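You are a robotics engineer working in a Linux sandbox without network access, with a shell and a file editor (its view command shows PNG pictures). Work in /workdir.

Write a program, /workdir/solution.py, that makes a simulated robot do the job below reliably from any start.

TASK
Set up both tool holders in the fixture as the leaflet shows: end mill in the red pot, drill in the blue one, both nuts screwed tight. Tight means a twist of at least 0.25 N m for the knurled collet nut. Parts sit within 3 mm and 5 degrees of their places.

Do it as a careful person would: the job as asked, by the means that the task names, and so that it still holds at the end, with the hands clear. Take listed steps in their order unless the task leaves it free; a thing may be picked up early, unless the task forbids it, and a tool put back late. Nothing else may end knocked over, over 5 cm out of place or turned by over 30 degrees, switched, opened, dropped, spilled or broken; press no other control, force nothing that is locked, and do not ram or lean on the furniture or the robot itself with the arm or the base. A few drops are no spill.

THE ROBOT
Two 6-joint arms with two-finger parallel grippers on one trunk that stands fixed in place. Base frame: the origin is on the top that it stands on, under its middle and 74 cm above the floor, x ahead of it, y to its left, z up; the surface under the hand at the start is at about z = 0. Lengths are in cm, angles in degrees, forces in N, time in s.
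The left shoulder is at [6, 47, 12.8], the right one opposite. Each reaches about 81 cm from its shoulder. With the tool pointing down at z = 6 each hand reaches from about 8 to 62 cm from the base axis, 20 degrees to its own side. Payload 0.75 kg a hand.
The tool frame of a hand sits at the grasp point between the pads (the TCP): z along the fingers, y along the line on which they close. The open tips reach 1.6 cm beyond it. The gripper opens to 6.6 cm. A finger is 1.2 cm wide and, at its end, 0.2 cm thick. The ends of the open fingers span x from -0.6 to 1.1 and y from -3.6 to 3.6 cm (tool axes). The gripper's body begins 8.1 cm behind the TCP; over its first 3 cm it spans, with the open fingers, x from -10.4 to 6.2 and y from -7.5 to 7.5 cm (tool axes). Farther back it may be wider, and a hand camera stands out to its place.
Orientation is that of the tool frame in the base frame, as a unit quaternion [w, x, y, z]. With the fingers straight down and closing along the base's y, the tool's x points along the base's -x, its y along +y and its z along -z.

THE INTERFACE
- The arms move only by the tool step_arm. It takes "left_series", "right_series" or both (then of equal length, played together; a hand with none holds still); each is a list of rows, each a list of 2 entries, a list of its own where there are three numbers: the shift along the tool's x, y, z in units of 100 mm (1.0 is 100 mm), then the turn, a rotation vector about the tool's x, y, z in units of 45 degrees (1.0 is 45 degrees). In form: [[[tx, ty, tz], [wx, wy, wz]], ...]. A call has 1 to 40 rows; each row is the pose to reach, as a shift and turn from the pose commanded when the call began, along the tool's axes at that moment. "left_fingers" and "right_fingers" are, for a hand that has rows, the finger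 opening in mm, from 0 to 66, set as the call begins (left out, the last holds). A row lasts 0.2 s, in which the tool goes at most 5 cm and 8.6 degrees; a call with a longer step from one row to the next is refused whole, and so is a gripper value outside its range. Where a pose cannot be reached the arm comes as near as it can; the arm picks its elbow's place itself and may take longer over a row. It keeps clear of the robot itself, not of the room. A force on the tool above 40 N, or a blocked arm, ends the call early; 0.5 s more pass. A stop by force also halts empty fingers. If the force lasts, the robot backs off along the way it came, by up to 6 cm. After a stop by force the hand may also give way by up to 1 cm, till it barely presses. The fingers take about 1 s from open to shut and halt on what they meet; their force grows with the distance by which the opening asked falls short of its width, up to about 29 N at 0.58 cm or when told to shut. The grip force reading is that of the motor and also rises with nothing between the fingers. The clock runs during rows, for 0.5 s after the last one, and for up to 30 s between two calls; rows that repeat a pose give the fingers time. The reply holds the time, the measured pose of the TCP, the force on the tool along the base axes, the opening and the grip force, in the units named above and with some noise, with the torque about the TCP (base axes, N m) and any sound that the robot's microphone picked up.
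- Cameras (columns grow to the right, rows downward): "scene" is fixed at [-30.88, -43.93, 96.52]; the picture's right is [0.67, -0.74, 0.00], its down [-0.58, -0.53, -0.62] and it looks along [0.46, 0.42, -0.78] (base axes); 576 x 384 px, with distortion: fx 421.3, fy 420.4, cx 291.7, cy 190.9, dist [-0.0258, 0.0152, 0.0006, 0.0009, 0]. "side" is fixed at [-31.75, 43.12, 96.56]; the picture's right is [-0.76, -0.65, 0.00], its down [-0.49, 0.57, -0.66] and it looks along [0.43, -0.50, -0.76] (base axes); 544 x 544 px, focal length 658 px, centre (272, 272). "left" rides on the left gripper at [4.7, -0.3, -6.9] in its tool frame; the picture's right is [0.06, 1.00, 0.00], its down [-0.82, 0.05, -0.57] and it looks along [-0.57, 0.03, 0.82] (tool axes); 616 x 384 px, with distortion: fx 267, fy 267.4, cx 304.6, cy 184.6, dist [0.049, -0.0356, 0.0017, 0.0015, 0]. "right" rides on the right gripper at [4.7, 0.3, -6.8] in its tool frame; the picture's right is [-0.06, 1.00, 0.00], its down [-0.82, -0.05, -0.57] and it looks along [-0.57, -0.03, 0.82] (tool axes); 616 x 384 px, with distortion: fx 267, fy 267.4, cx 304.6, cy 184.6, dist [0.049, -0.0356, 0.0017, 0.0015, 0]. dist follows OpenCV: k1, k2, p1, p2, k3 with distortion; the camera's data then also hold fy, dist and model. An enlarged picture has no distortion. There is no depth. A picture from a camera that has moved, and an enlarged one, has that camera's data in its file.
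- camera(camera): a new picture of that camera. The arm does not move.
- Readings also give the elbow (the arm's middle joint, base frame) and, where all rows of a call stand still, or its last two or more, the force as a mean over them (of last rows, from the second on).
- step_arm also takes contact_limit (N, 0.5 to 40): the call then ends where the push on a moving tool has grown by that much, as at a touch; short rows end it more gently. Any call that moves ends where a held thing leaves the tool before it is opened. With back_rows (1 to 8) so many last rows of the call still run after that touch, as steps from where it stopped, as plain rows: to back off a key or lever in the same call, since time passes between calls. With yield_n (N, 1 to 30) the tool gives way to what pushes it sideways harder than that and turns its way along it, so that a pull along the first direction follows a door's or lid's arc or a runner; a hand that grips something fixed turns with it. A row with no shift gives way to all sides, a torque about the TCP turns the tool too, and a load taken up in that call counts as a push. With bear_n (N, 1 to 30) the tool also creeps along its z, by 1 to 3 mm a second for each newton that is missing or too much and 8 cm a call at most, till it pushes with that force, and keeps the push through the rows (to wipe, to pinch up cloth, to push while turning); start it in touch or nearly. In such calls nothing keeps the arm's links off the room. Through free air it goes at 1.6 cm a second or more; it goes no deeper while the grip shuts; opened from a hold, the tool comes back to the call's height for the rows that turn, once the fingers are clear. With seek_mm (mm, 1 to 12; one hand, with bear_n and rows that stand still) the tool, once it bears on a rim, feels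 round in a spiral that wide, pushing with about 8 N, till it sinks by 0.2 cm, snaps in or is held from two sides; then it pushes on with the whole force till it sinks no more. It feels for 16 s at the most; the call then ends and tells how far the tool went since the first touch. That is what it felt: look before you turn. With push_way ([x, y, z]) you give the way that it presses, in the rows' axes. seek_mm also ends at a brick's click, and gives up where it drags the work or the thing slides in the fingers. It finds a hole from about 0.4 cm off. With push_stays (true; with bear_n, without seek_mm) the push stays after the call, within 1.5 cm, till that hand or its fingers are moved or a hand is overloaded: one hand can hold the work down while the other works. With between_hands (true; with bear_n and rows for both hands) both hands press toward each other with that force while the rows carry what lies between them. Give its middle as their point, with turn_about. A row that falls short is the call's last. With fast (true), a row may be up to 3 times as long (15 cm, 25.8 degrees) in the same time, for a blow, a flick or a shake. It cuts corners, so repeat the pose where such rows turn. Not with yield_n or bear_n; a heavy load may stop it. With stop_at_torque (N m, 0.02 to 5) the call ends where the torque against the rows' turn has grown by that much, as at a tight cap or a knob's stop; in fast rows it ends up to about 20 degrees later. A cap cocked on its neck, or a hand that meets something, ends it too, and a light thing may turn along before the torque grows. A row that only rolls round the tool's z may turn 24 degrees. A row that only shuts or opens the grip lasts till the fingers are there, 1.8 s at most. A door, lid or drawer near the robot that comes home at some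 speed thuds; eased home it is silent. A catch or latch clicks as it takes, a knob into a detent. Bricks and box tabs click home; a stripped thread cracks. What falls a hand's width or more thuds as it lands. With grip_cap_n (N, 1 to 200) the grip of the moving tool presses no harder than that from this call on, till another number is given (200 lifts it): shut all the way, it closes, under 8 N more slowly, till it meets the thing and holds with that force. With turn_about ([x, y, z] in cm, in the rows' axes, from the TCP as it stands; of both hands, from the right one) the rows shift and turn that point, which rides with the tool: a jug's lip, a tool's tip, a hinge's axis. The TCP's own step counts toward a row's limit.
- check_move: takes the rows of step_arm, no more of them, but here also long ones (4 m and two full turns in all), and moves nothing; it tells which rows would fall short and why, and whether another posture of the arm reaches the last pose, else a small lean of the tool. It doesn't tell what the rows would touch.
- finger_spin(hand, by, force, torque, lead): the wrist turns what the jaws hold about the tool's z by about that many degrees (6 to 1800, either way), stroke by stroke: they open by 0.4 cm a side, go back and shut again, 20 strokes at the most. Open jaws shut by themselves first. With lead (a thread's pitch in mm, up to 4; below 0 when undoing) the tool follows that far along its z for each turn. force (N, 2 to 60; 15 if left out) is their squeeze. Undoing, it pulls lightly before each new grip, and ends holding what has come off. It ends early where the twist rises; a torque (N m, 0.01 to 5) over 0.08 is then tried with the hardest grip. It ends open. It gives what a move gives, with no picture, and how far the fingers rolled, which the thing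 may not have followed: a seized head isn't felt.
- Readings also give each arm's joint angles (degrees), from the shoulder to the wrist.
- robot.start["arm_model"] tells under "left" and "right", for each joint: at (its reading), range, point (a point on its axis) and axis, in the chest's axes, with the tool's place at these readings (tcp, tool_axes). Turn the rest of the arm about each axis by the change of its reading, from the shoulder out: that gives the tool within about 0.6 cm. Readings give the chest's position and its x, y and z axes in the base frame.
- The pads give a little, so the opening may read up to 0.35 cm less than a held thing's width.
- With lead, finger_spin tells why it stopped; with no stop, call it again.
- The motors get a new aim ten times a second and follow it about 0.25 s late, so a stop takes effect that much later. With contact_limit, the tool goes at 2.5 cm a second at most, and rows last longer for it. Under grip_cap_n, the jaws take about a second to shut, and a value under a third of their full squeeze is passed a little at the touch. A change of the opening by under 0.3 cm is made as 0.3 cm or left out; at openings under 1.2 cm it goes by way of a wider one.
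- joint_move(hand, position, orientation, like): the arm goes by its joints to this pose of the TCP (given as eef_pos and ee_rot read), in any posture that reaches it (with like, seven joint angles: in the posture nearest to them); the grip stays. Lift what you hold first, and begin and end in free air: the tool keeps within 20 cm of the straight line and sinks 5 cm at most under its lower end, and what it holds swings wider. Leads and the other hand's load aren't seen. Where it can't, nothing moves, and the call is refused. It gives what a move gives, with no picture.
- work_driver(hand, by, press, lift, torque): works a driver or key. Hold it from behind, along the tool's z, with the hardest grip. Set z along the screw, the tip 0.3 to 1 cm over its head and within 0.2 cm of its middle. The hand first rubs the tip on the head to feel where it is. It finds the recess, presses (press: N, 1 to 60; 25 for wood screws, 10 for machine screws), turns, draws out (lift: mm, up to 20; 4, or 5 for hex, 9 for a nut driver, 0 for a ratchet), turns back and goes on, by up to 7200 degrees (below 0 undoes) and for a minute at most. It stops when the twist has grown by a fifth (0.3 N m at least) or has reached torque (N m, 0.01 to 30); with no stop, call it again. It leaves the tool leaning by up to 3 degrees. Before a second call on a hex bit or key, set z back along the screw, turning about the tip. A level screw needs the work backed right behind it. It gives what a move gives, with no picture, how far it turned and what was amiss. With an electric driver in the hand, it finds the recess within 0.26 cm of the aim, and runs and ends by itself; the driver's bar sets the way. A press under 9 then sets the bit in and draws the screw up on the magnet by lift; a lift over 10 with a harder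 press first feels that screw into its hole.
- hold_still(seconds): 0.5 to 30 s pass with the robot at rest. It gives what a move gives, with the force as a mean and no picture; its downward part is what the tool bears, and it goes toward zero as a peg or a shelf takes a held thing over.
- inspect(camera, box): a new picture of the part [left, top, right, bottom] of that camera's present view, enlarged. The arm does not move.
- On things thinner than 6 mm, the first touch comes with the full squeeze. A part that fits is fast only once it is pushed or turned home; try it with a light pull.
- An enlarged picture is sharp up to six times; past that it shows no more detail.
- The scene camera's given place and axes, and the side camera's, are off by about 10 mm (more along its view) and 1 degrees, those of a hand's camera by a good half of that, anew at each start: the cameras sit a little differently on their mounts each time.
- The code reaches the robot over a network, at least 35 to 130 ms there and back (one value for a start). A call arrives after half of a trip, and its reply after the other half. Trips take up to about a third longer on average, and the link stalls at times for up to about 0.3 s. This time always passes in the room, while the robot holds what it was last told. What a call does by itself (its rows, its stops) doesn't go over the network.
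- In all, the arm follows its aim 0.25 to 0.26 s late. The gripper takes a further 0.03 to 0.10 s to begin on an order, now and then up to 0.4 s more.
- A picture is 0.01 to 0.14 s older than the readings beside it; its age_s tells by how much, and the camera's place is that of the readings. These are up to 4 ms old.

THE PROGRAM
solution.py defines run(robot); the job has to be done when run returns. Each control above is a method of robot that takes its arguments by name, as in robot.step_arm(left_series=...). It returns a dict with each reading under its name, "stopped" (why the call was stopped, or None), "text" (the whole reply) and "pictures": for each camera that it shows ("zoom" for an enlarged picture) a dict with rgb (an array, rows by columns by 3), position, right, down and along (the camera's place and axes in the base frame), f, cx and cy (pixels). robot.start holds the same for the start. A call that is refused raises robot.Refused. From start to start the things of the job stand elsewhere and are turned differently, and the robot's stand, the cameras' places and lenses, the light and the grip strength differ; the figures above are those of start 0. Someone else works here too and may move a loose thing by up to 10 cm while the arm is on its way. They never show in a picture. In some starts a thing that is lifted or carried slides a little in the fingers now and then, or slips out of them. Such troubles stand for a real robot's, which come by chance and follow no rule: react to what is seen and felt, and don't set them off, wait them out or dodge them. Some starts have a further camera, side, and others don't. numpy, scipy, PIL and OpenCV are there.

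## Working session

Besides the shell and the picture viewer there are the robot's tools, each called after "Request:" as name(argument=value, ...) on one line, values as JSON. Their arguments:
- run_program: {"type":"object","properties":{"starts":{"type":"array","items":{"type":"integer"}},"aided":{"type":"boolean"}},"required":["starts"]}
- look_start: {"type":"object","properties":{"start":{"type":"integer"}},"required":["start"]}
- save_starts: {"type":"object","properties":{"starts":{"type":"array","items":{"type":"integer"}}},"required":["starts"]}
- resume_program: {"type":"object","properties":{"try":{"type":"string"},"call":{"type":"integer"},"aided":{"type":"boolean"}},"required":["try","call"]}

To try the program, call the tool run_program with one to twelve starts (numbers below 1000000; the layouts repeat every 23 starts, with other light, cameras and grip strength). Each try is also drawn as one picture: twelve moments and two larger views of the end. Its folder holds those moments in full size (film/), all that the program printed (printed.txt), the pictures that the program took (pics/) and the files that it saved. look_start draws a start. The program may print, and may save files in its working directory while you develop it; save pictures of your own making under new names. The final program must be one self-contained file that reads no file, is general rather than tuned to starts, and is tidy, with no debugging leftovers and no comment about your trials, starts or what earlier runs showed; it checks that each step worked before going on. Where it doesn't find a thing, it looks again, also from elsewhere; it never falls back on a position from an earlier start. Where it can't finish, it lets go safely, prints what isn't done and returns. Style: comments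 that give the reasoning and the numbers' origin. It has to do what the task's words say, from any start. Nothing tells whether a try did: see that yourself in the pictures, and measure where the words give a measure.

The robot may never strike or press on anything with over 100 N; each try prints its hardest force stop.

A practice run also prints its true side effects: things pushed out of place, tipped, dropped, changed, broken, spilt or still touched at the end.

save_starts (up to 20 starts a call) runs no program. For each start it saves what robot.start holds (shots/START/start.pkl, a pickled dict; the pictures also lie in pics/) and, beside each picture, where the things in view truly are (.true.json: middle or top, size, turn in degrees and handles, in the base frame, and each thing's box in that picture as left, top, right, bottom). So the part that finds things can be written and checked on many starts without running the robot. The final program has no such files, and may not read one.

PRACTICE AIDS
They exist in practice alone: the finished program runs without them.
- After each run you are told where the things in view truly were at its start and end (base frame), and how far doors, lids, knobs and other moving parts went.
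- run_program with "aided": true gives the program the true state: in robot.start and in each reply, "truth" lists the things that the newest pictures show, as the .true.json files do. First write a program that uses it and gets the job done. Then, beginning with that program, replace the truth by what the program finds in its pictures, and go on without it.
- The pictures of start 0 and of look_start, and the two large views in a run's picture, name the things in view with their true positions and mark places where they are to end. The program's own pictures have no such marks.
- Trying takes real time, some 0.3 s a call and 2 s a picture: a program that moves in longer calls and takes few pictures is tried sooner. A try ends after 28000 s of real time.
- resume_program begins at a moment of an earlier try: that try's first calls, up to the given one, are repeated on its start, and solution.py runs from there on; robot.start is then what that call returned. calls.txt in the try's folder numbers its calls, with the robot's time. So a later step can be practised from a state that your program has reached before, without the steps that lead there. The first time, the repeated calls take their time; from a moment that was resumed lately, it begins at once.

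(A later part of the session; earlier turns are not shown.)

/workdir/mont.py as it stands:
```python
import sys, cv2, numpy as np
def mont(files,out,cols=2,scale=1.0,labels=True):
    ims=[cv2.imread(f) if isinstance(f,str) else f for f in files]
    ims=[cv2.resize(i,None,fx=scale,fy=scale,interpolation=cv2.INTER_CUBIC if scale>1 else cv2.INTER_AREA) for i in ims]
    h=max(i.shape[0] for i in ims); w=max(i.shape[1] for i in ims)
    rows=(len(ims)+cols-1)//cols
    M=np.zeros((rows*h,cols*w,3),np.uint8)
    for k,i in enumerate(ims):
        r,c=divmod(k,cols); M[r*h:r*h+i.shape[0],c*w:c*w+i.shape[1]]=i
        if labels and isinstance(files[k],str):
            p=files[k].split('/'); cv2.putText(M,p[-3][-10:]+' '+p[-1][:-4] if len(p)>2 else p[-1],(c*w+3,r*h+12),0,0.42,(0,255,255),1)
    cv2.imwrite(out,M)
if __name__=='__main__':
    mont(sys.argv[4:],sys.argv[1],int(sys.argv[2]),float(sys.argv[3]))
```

View /workdir/v/a.png

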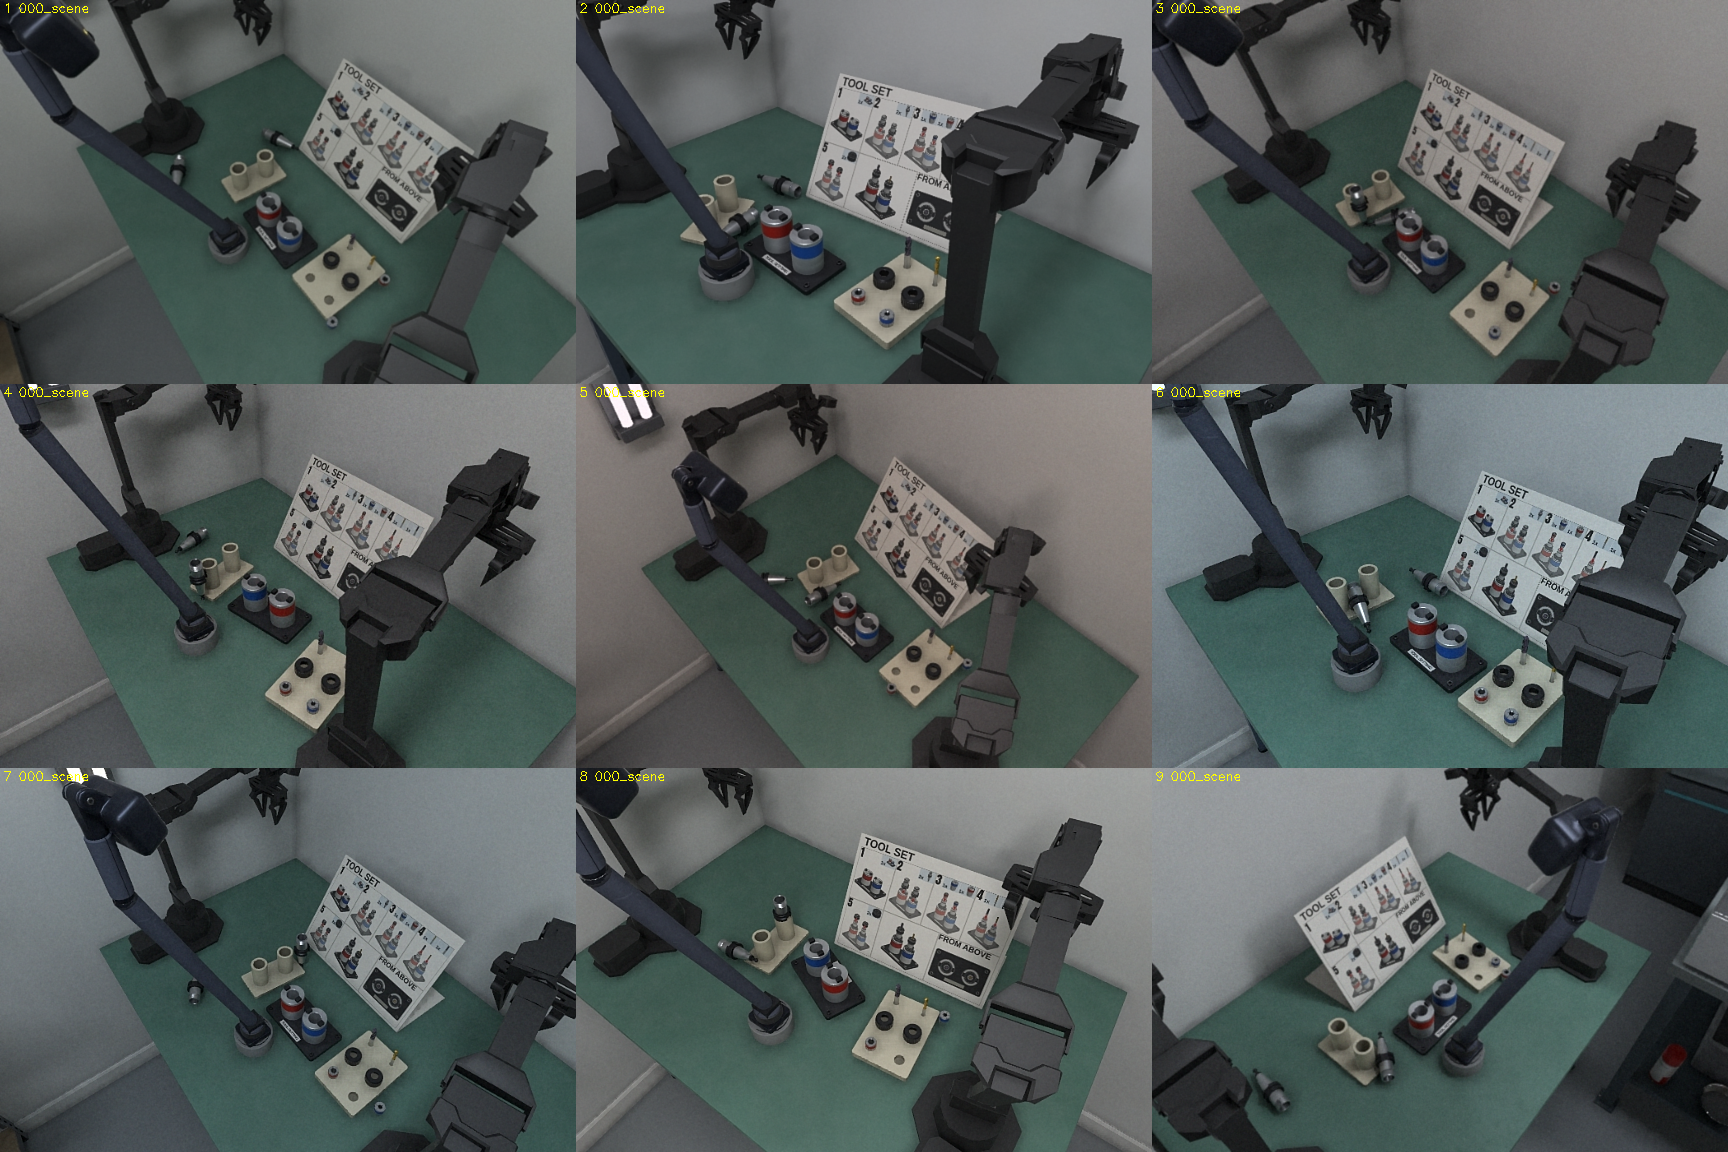

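View /workdir/v/b.png

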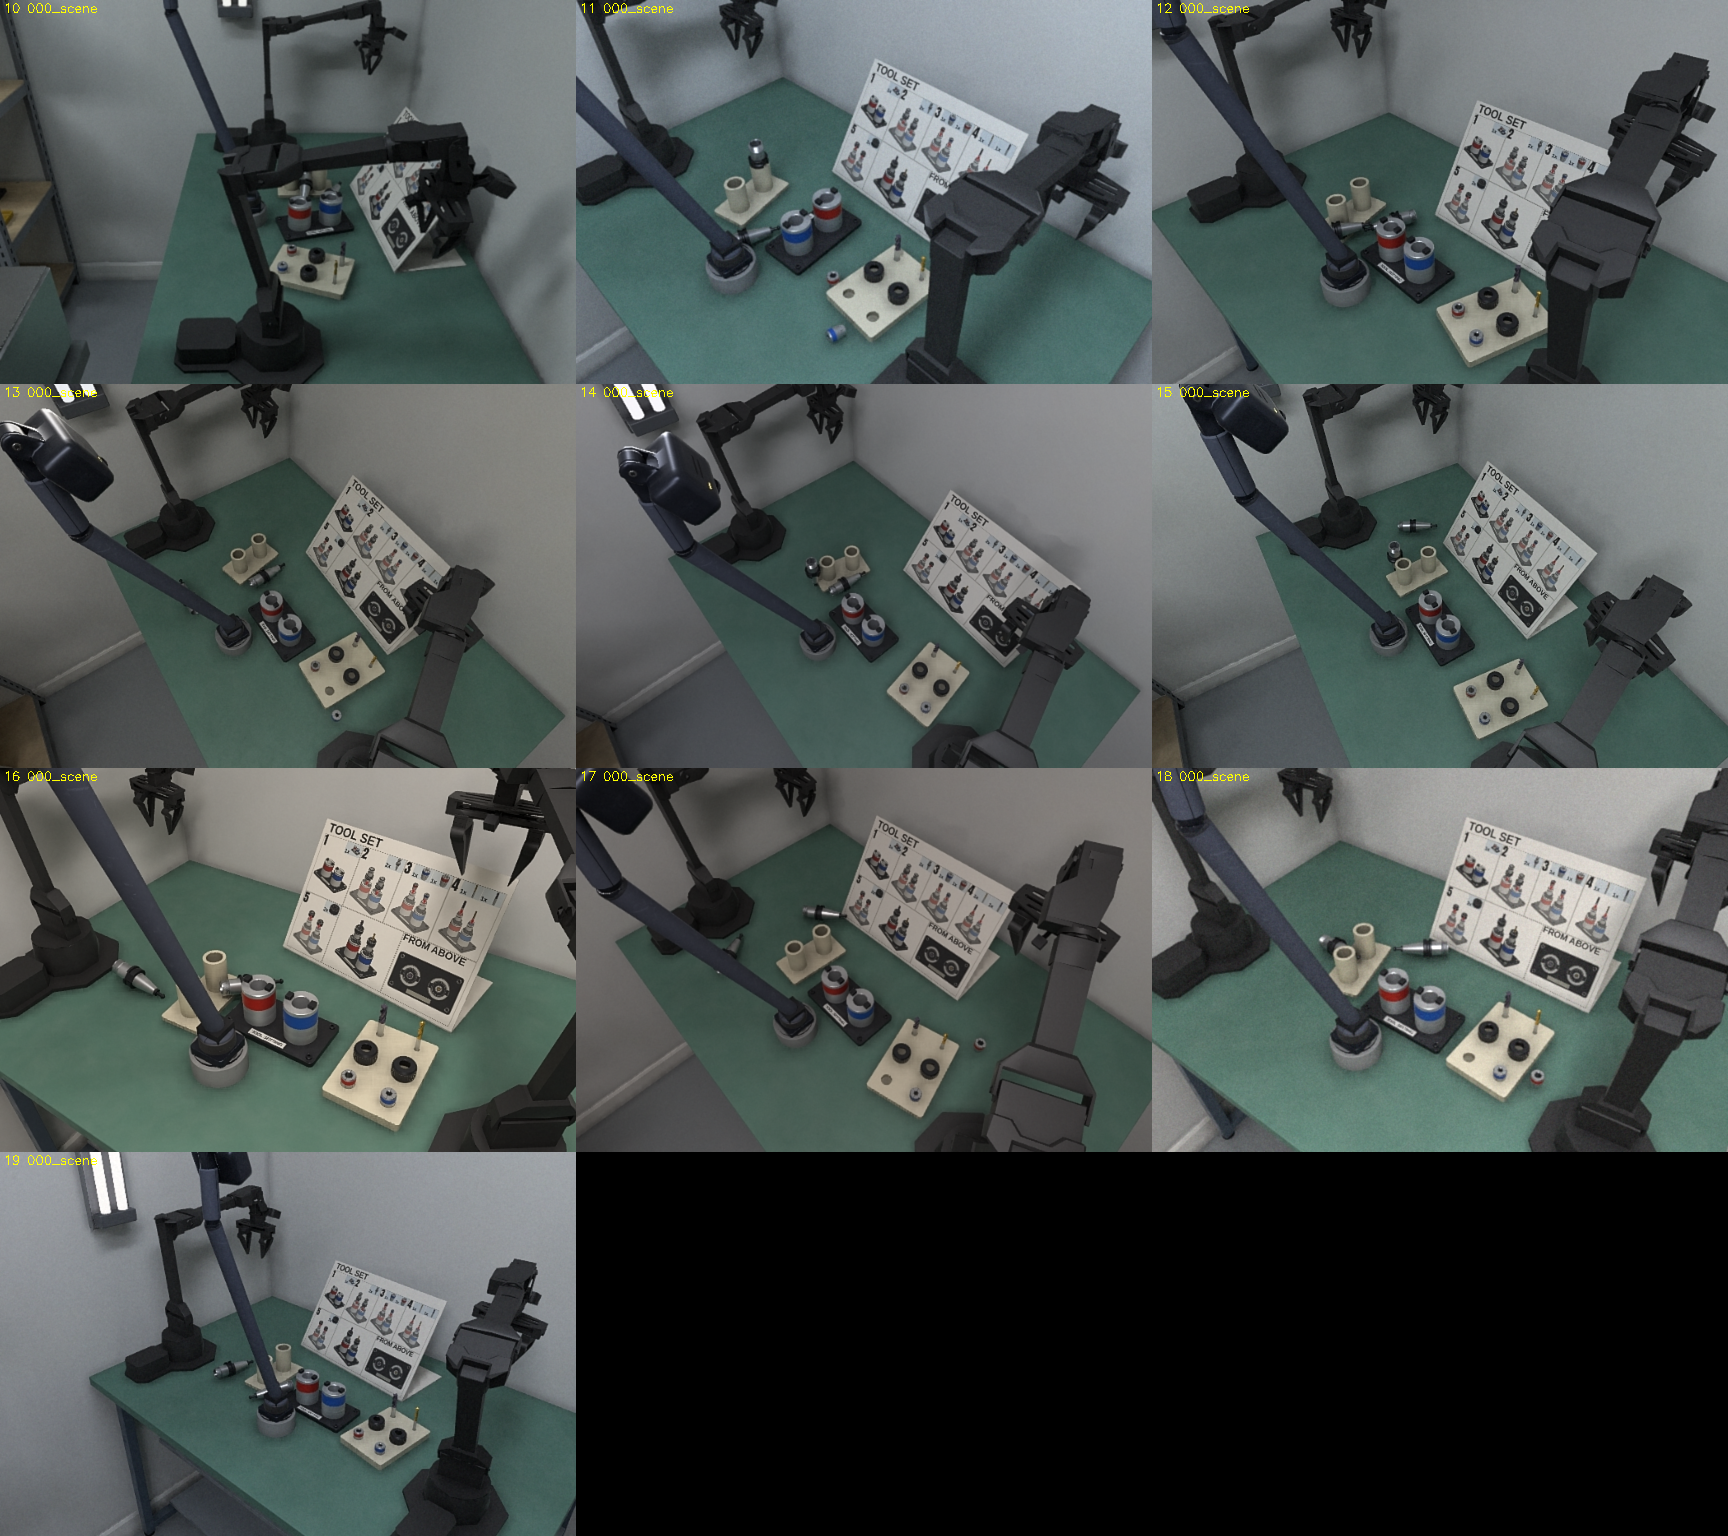

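```bash
cd /workdir; python3 - <<'E'
import pickle,json,glob
for s in range(20):
    st=pickle.load(open(f'shots/{s}/start.pkl','rb'))
    T={}
    for f in glob.glob(f'shots/{s}/pics/*.true.json'):
        for t in json.load(open(f))['things']:
            T[(t['name'],tuple(t['centre']))]=t
    print(s,[ (c,p['position'].round().tolist(),round(p['f']),p['rgb'].shape[:2]) for c,p in st['pictures'].items() if c in('scene','side')])
    for k in sorted(T):
        t=T[k]
        if t['name'] in ('red collet','blue collet','end mill','twist drill','knurled collet nut'):
            print('    ',t['name'],t['centre'],t['yaw'],t['tilt'],end=';')
    print()
E
python3 mont.py v/a.png 4 0.9 shots/{1,2,3,4,5,6,7,8,9,10,11,12}/pics/000_side.png;  python3 mont.py v/b.png 4 0.9 shots/{13,14,15,16,17,18,19}/pics/000_side.png
```

```text
0 [('scene', [-31.0, -44.0, 97.0], 421, (384, 576)), ('side', [-32.0, 43.0, 97.0], 658, (544, 544))]
     blue collet [10.6, -31.6, 2.5] -82.0 0;     end mill [22.6, -23.0, 4.9] -82.0 0;     knurled collet nut [16.2, -23.8, 3.3] -82.0 0;     knurled collet nut [17.2, -30.7, 3.3] -82.0 0;     red collet [9.7, -24.7, 2.5] -82.0 0;     twist drill [23.5, -29.9, 4.9] -82.0 0;
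1 [('scene', [-14.0, -46.0, 92.0], 388, (384, 576)), ('side', [2.0, -110.0, 141.0], 747, (544, 544))]
     blue collet [8.4, -31.3, 1.7] 103.0 0;     end mill [24.1, -19.3, 4.9] -89.0 0;     knurled collet nut [17.7, -19.5, 3.3] -89.0 0;     knurled collet nut [17.9, -26.5, 3.3] -89.0 0;     red collet [25.0, -30.9, 1.7] -116.0 0;     twist drill [24.3, -26.3, 4.9] -89.0 0;
2 [('scene', [-35.0, -67.0, 69.0], 504, (384, 576)), ('side', [34.0, -118.0, 141.0], 747, (544, 544))]
     blue collet [11.8, -29.9, 2.5] -93.0 0;     end mill [25.1, -23.5, 4.9] -93.0 0;     knurled collet nut [18.4, -30.2, 3.3] -93.0 0;     knurled collet nut [18.8, -23.2, 3.3] -93.0 0;     red collet [12.2, -22.9, 2.5] -93.0 0;     twist drill [24.8, -30.5, 4.9] -93.0 0;
3 [('scene', [-21.0, -49.0, 89.0], 418, (384, 576)), ('side', [31.0, -82.0, 114.0], 747, (544, 544))]
     blue collet [10.2, -30.3, 2.5] -88.0 0;     end mill [22.9, -22.8, 4.9] -88.0 0;     knurled collet nut [16.5, -23.1, 3.3] -88.0 0;     knurled collet nut [16.8, -30.1, 3.3] -88.0 0;     red collet [28.0, -32.4, 1.7] -37.0 0;     twist drill [23.2, -29.8, 4.9] -88.0 0;
4 [('scene', [-22.0, -67.0, 79.0], 424, (384, 576)), ('side', [46.0, -95.0, 100.0], 727, (544, 544))]
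     blue collet [9.1, -32.5, 2.5] -75.0 0;     end mill [19.8, -22.3, 4.9] -75.0 0;     knurled collet nut [13.6, -24.0, 3.3] -75.0 0;     knurled collet nut [15.5, -30.8, 3.3] -75.0 0;     red collet [7.3, -25.8, 2.5] -75.0 0;     twist drill [21.7, -29.1, 4.9] -75.0 0;
5 [('scene', [-33.0, -59.0, 120.0], 504, (384, 576)), ('side', [39.0, -139.0, 100.0], 747, (544, 544))]
     blue collet [26.3, -33.0, 1.7] -172.0 0;     end mill [24.3, -21.5, 4.9] -90.0 0;     knurled collet nut [17.9, -28.5, 3.3] -90.0 0;     knurled collet nut [17.9, -21.5, 3.3] -90.0 0;     red collet [6.8, -24.4, 1.7] -62.0 0;     twist drill [24.3, -28.5, 4.9] -90.0 0;
6 [('scene', [-30.0, -62.0, 73.0], 470, (384, 576)), ('side', [-13.0, -125.0, 128.0], 747, (544, 544))]
     blue collet [13.2, -29.5, 2.5] -86.0 0;     end mill [25.7, -21.7, 4.9] -86.0 0;     knurled collet nut [19.4, -22.1, 3.3] -86.0 0;     knurled collet nut [19.8, -29.1, 3.3] -86.0 0;     red collet [12.8, -22.6, 2.5] -86.0 0;     twist drill [26.2, -28.7, 4.9] -86.0 0;
7 [('scene', [-23.0, -49.0, 93.0], 393, (384, 576)), ('side', [-50.0, -89.0, 150.0], 747, (544, 544))]
     blue collet [12.2, -33.0, 1.7] -157.0 0;     end mill [22.3, -20.0, 4.9] -89.0 0;     knurled collet nut [15.9, -20.1, 3.3] -89.0 0;     knurled collet nut [16.1, -27.1, 3.3] -89.0 0;     red collet [9.3, -20.3, 2.5] -89.0 0;     twist drill [22.5, -27.0, 4.9] -89.0 0;
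8 [('scene', [-31.0, -46.0, 91.0], 433, (384, 576)), ('side', [-37.0, 45.0, 91.0], 686, (544, 544))]
     blue collet [23.9, -32.0, 1.7] -158.0 0;     end mill [21.0, -20.7, 4.9] -83.0 0;     knurled collet nut [14.6, -21.4, 3.3] -83.0 0;     knurled collet nut [15.4, -28.3, 3.3] -83.0 0;     red collet [8.1, -22.2, 2.5] -83.0 0;     twist drill [21.8, -27.6, 4.9] -83.0 0;
9 [('scene', [-30.0, 47.0, 98.0], 456, (384, 576)), ('side', [-17.0, -57.0, 98.0], 544, (544, 544))]
     blue collet [11.0, -29.0, 2.5] -97.0 0;     end mill [24.8, -23.7, 4.9] -97.0 0;     knurled collet nut [17.5, -29.8, 3.3] -97.0 0;     knurled collet nut [18.4, -22.9, 3.3] -97.0 0;     red collet [6.5, -27.7, 1.7] -136.0 0;     twist drill [23.9, -30.6, 4.9] -97.0 0;
10 [('scene', [5.0, -119.0, 84.0], 504, (384, 576)), ('side', [-49.0, -159.0, 58.0], 747, (544, 544))]
     blue collet [8.7, -24.6, 2.5] -111.0 0;     end mill [23.3, -22.8, 4.9] -111.0 0;     knurled collet nut [14.8, -27.0, 3.3] -111.0 0;     knurled collet nut [17.4, -20.5, 3.3] -111.0 0;     red collet [11.2, -18.1, 2.5] -111.0 0;     twist drill [20.8, -29.3, 4.9] -111.0 0;
11 [('scene', [-26.0, -65.0, 81.0], 494, (384, 576)), ('side', [45.0, -131.0, 127.0], 747, (544, 544))]
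     blue collet [4.9, -25.6, 1.1] 169.0 83;     end mill [25.2, -22.3, 4.9] -94.0 0;     knurled collet nut [18.3, -28.8, 3.3] -94.0 0;     knurled collet nut [18.8, -21.9, 3.3] -94.0 0;     red collet [12.4, -16.8, 1.7] 105.0 0;     twist drill [24.7, -29.3, 4.9] -94.0 0;
12 [('scene', [-31.0, -63.0, 74.0], 464, (384, 576)), ('side', [-18.0, 2.0, 111.0], 455, (544, 544))]
     blue collet [8.3, -28.8, 2.5] -108.0 0;     end mill [22.9, -26.2, 4.9] -108.0 0;     knurled collet nut [14.6, -30.9, 3.3] -108.0 0;     knurled collet nut [16.8, -24.2, 3.3] -108.0 0;     red collet [10.5, -22.1, 2.5] -108.0 0;     twist drill [20.7, -32.9, 4.9] -108.0 0;
13 [('scene', [-10.0, -43.0, 94.0], 356, (384, 576)), ('side', [-95.0, -89.0, 104.0], 747, (544, 544))]
     blue collet [10.1, -33.0, 1.7] -173.0 0;     end mill [26.1, -21.2, 4.9] -95.0 0;     knurled collet nut [19.1, -27.6, 3.3] -95.0 0;     knurled collet nut [19.7, -20.6, 3.3] -95.0 0;     red collet [13.1, -20.1, 2.5] -95.0 0;     twist drill [25.5, -28.1, 4.9] -95.0 0;
14 [('scene', [-17.0, -43.0, 98.0], 367, (384, 576)), ('side', [-8.0, -123.0, 132.0], 747, (544, 544))]
     blue collet [10.2, -32.4, 2.5] -82.0 0;     end mill [22.0, -23.6, 4.9] -82.0 0;     knurled collet nut [15.7, -24.5, 3.3] -82.0 0;     knurled collet nut [16.7, -31.5, 3.3] -82.0 0;     red collet [9.2, -25.5, 2.5] -82.0 0;     twist drill [23.0, -30.6, 4.9] -82.0 0;
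15 [('scene', [-15.0, -51.0, 93.0], 382, (384, 576)), ('side', [2.0, -132.0, 122.0], 747, (544, 544))]
     blue collet [9.1, -31.0, 2.5] -97.0 0;     end mill [22.8, -25.7, 4.9] -97.0 0;     knurled collet nut [15.6, -31.8, 3.3] -97.0 0;     knurled collet nut [16.5, -24.9, 3.3] -97.0 0;     red collet [9.9, -24.1, 2.5] -97.0 0;     twist drill [22.0, -32.6, 4.9] -97.0 0;
16 [('scene', [-46.0, -43.0, 72.0], 504, (384, 576)), ('side', [-86.0, -79.0, 125.0], 747, (544, 544))]
     blue collet [6.8, -28.4, 2.5] -90.0 0;     end mill [19.8, -21.3, 4.9] -90.0 0;     knurled collet nut [13.4, -28.3, 3.3] -90.0 0;     knurled collet nut [13.4, -21.3, 3.3] -90.0 0;     red collet [6.8, -21.4, 2.5] -90.0 0;     twist drill [19.8, -28.3, 4.9] -90.0 0;
17 [('scene', [-18.0, -46.0, 89.0], 410, (384, 576)), ('side', [33.0, -75.0, 116.0], 747, (544, 544))]
     blue collet [8.1, -30.9, 2.5] -75.0 0;     end mill [18.8, -20.7, 4.9] -75.0 0;     knurled collet nut [12.6, -22.4, 3.3] -75.0 0;     knurled collet nut [14.5, -29.1, 3.3] -75.0 0;     red collet [27.3, -32.9, 1.7] 156.0 0;     twist drill [20.6, -27.4, 4.9] -75.0 0;
18 [('scene', [-41.0, -47.0, 82.0], 501, (384, 576)), ('side', [-83.0, -85.0, 130.0], 747, (544, 544))]
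     blue collet [9.1, -26.9, 2.5] -94.0 0;     end mill [22.6, -20.8, 4.9] -94.0 0;     knurled collet nut [15.7, -27.3, 3.3] -94.0 0;     knurled collet nut [16.2, -20.4, 3.3] -94.0 0;     red collet [12.5, -33.0, 1.7] -90.0 0;     twist drill [22.1, -27.8, 4.9] -94.0 0;
19 [('scene', [-76.0, -73.0, 84.0], 504, (384, 576)), ('side', [4.0, -100.0, 103.0], 747, (544, 544))]
     blue collet [7.5, -26.8, 2.5] -98.0 0;     end mill [21.4, -21.8, 4.9] -98.0 0;     knurled collet nut [14.0, -27.8, 3.3] -98.0 0;     knurled collet nut [15.0, -20.9, 3.3] -98.0 0;     red collet [8.5, -19.9, 2.5] -98.0 0;     twist drill [20.3, -28.7, 4.9] -98.0 0;
```

View /workdir/v/a.png

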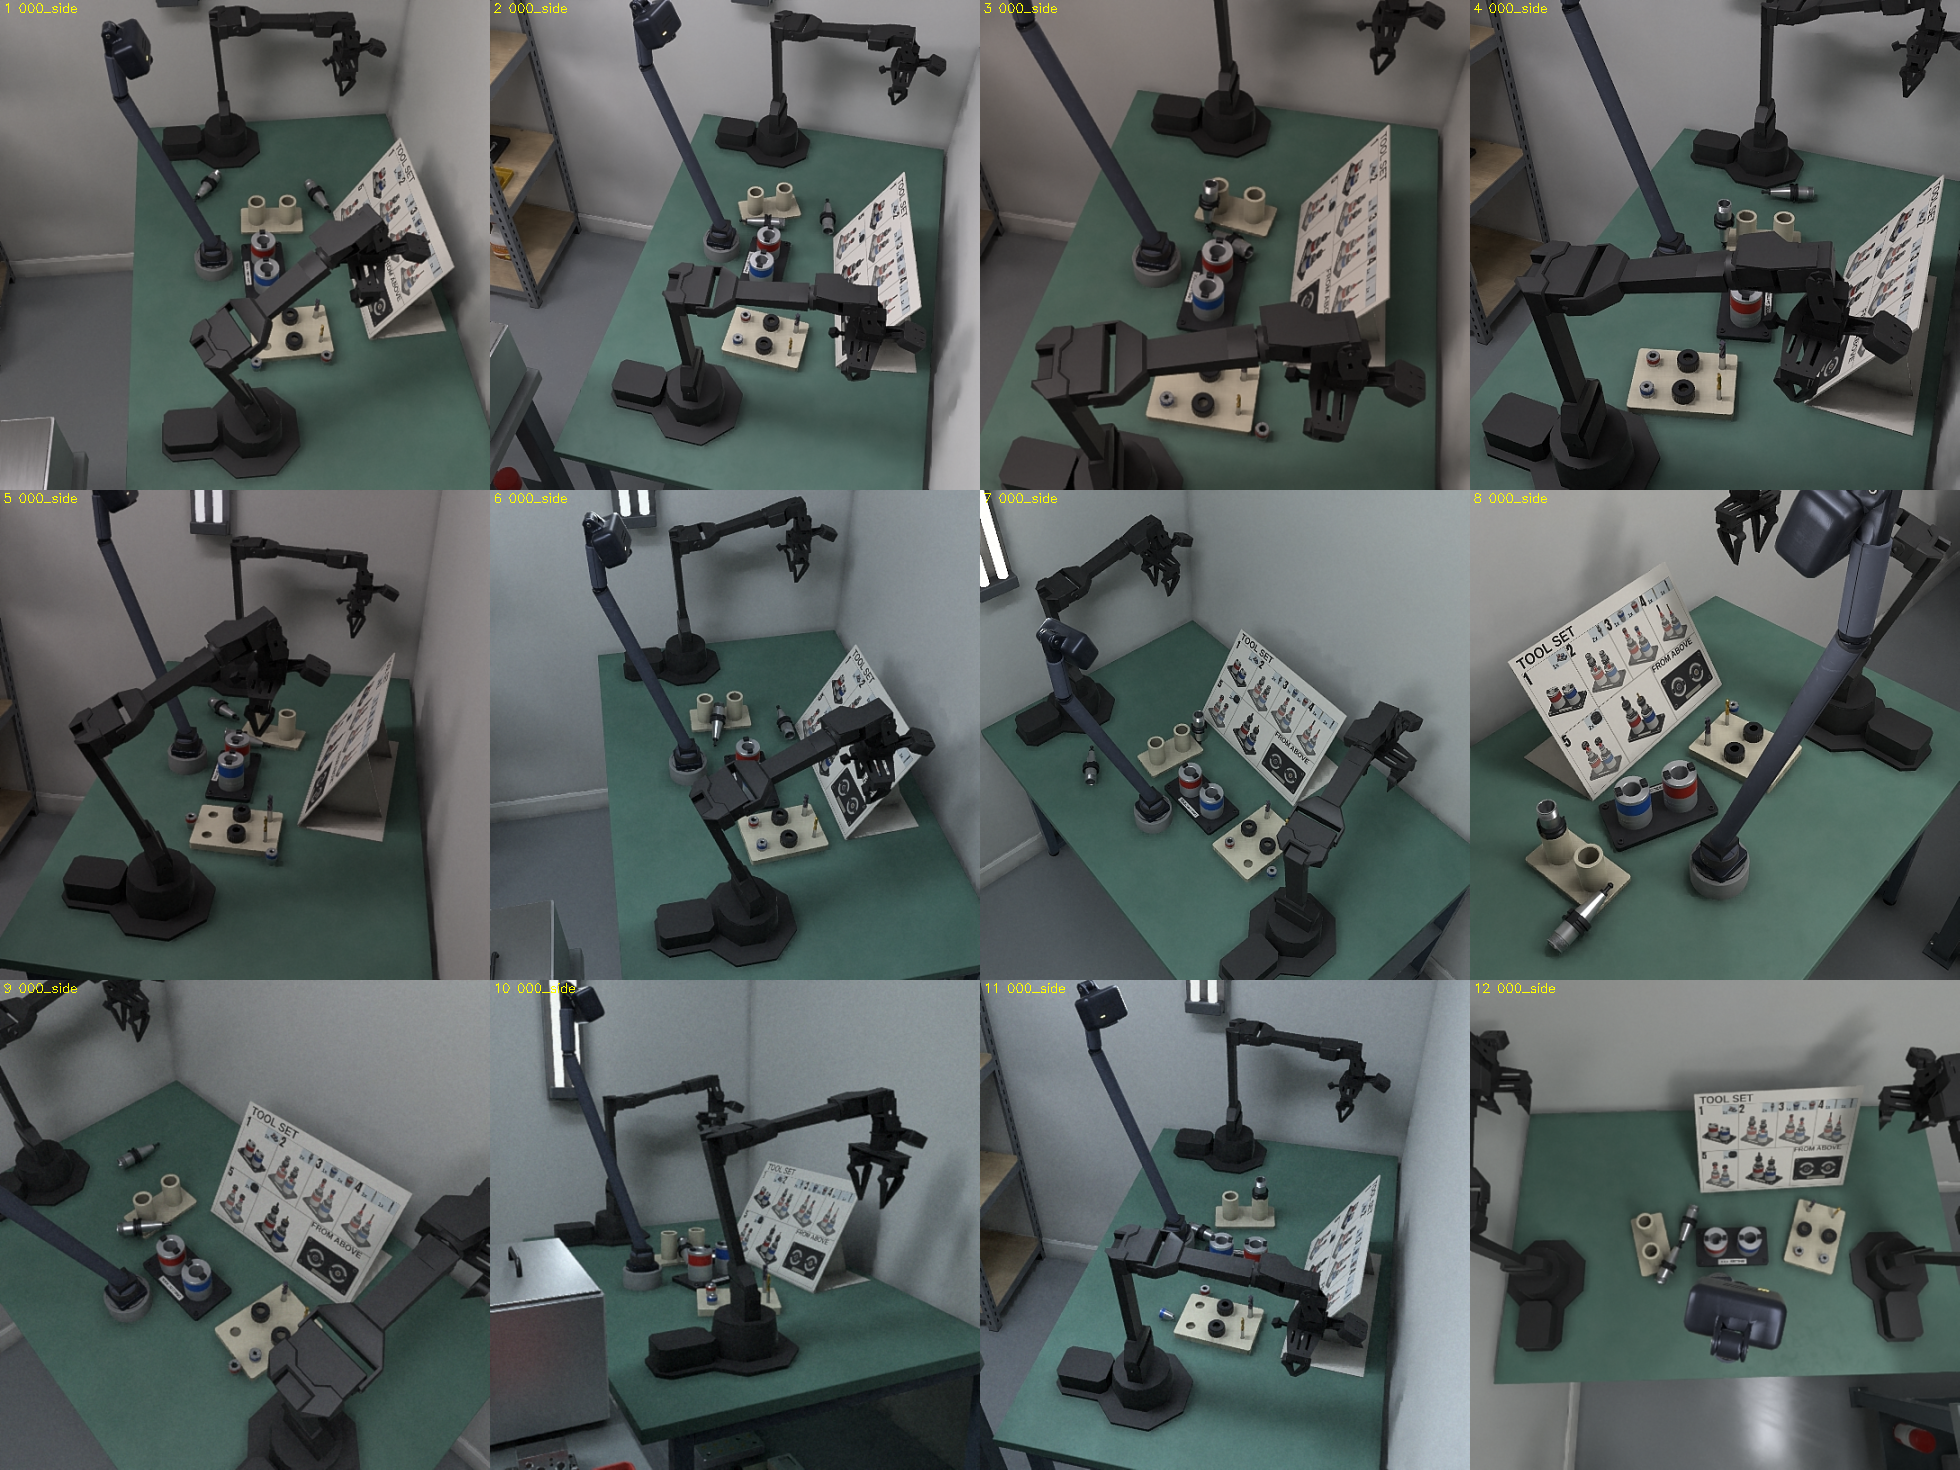

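```bash
cd /workdir; python3 -m pip list 2>/dev/null; which gcc g++ cc clang
```

```text
which: no gcc in (/usr/local/sbin:/usr/local/bin:/usr/sbin:/usr/bin:/sbin:/bin)
which: no g++ in (/usr/local/sbin:/usr/local/bin:/usr/sbin:/usr/bin:/sbin:/bin)
which: no cc in (/usr/local/sbin:/usr/local/bin:/usr/sbin:/usr/bin:/sbin:/bin)
which: no clang in (/usr/local/sbin:/usr/local/bin:/usr/sbin:/usr/bin:/sbin:/bin)
```

```bash
cd /workdir; python3 - <<'E'
import pkgutil
print(sorted(m.name for m in pkgutil.iter_modules() if m.module_finder.path.find('site-packages')>=0))
E
lscpu | head -20
python3 - <<'E'
import pickle,numpy as np
for s in (0,1,5):
    st=pickle.load(open(f'/workdir/shots/{s}/start.pkl','rb'))
    for h in('left','right'):
        p=st['pictures'][h]
        print({k:v for k,v in p.items() if k!='rgb'})
        from scipy.spatial.transform import Rotation as R
        q=st[h+'_ee_rot']; Rm=R.from_quat([q[1],q[2],q[3],q[0]]).as_matrix()
        print(Rm.T@(p['position']-np.array(st[h+'_eef_pos'])), Rm.T@p['right'],Rm.T@p['down'],Rm.T@p['along'])
E
python3 mont.py v/a.png 3 1.0 shots/{1,2,3,5,8,9}/pics/000_left.png shots/{1,2,3,5,8,9}/pics/000_right.png
```

```text
['OpenGL', 'PIL', 'absl', 'etils', 'fsspec', 'glfw', 'importlib_resources', 'mujoco', 'numpy', 'scipy', 'typing_extensions', 'zipp']
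{'position': array([35.25, 46.76, 32.44]), 'right': array([-5.870e-02,  9.983e-01, -1.000e-04]), 'down': array([0.8275, 0.0488, 0.5593]), 'along': array([ 0.5583,  0.0328, -0.829 ]), 'f': 267.0, 'cx': 304.6, 'cy': 184.6, 'fy': 267.4, 'dist': array([ 0.049 , -0.0356,  0.0017,  0.0015,  0.    ]), 'model': 'radial', 'age_s': 0.049}
[ 4.62748231 -0.30374823 -6.82823143] [ 5.87062254e-02  9.98299377e-01 -7.22537124e-04] [-0.81614867  0.04766487 -0.57583295] [-0.57476602  0.0344466   0.81760209]
{'position': array([ 25.52, -46.1 ,  33.18]), 'right': array([0.0612, 0.9982, 0.0019]), 'down': array([ 0.8199, -0.0513,  0.5703]), 'along': array([ 0.5693, -0.0334, -0.8215]), 'f': 267.0, 'cx': 304.6, 'cy': 184.6, 'fy': 267.4, 'dist': array([ 0.049 , -0.0356,  0.0017,  0.0015,  0.    ]), 'model': 'radial', 'age_s': 0.02}
[ 4.72113385  0.26371128 -6.84128289] [-6.11934877e-02  9.98202171e-01 -2.70778292e-04] [-0.81646317 -0.05015439 -0.57531054] [-0.5742185 -0.0350395  0.818001 ]
{'position': array([35.21, 46.72, 27.58]), 'right': array([-0.0581,  0.9983, -0.0025]), 'down': array([0.8163, 0.0489, 0.5755]), 'along': array([ 0.5747,  0.0314, -0.8178]), 'f': 267.0, 'cx': 304.6, 'cy': 184.6, 'fy': 267.4, 'dist': array([ 0.049 , -0.0356,  0.0017,  0.0015,  0.    ]), 'model': 'radial', 'age_s': 0.035}
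[ 4.62933712 -0.34287867 -6.80933712] [6.00964848e-02 9.98184807e-01 5.03515193e-04] [-0.81620172  0.0493814  -0.57559828] [-0.57463442  0.03418487  0.81773442]
{'position': array([ 22.74, -36.33,  43.87]), 'right': array([ 0.063 ,  0.998 , -0.0042]), 'down': array([ 0.8201, -0.0494,  0.5701]), 'along': array([ 0.5688, -0.0394, -0.8216]), 'f': 267.0, 'cx': 304.6, 'cy': 184.6, 'fy': 267.4, 'dist': array([ 0.049 , -0.0356,  0.0017,  0.0015,  0.    ]), 'model': 'radial', 'age_s': 0.038}
[ 4.70624217  0.25372015 -6.87368247] [-5.90231738e-02  9.98251885e-01 -2.80596466e-04] [-0.81570945 -0.04842148 -0.57644759] [-0.57550154 -0.03383386  0.81716926]
{'position': array([34.79, 46.69, 27.31]), 'right': array([-6.710e-02,  9.978e-01,  2.000e-04]), 'down': array([0.8256, 0.0554, 0.5616]), 'along': array([ 0.5603,  0.0378, -0.8274]), 'f': 267.0, 'cx': 304.6, 'cy': 184.6, 'fy': 267.4, 'dist': array([ 0.049 , -0.0356,  0.0017,  0.0015,  0.    ]), 'model': 'radial', 'age_s': 0.044}
[ 4.81601901 -0.36523564 -6.83370059] [ 0.06112323  0.99818343 -0.00104197] [-0.81567153  0.04933811 -0.57647618] [-0.57532206  0.03603764  0.81710556]
{'position': array([ 19.93, -33.56,  42.76]), 'right': array([ 0.058 ,  0.9983, -0.0047]), 'down': array([ 0.8179, -0.0448,  0.5735]), 'along': array([ 0.5724, -0.0373, -0.8192]), 'f': 267.0, 'cx': 304.6, 'cy': 184.6, 'fy': 267.4, 'dist': array([ 0.049 , -0.0356,  0.0017,  0.0015,  0.    ]), 'model': 'radial', 'age_s': 0.032}
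[ 4.73740482  0.31259518 -6.84241038] [-5.80103495e-02  9.98310350e-01  4.74758602e-04] [-0.81559983 -0.04710017 -0.5765832 ] [-0.57567249 -0.03402751  0.81704651]bash: lscpu: command not found
```

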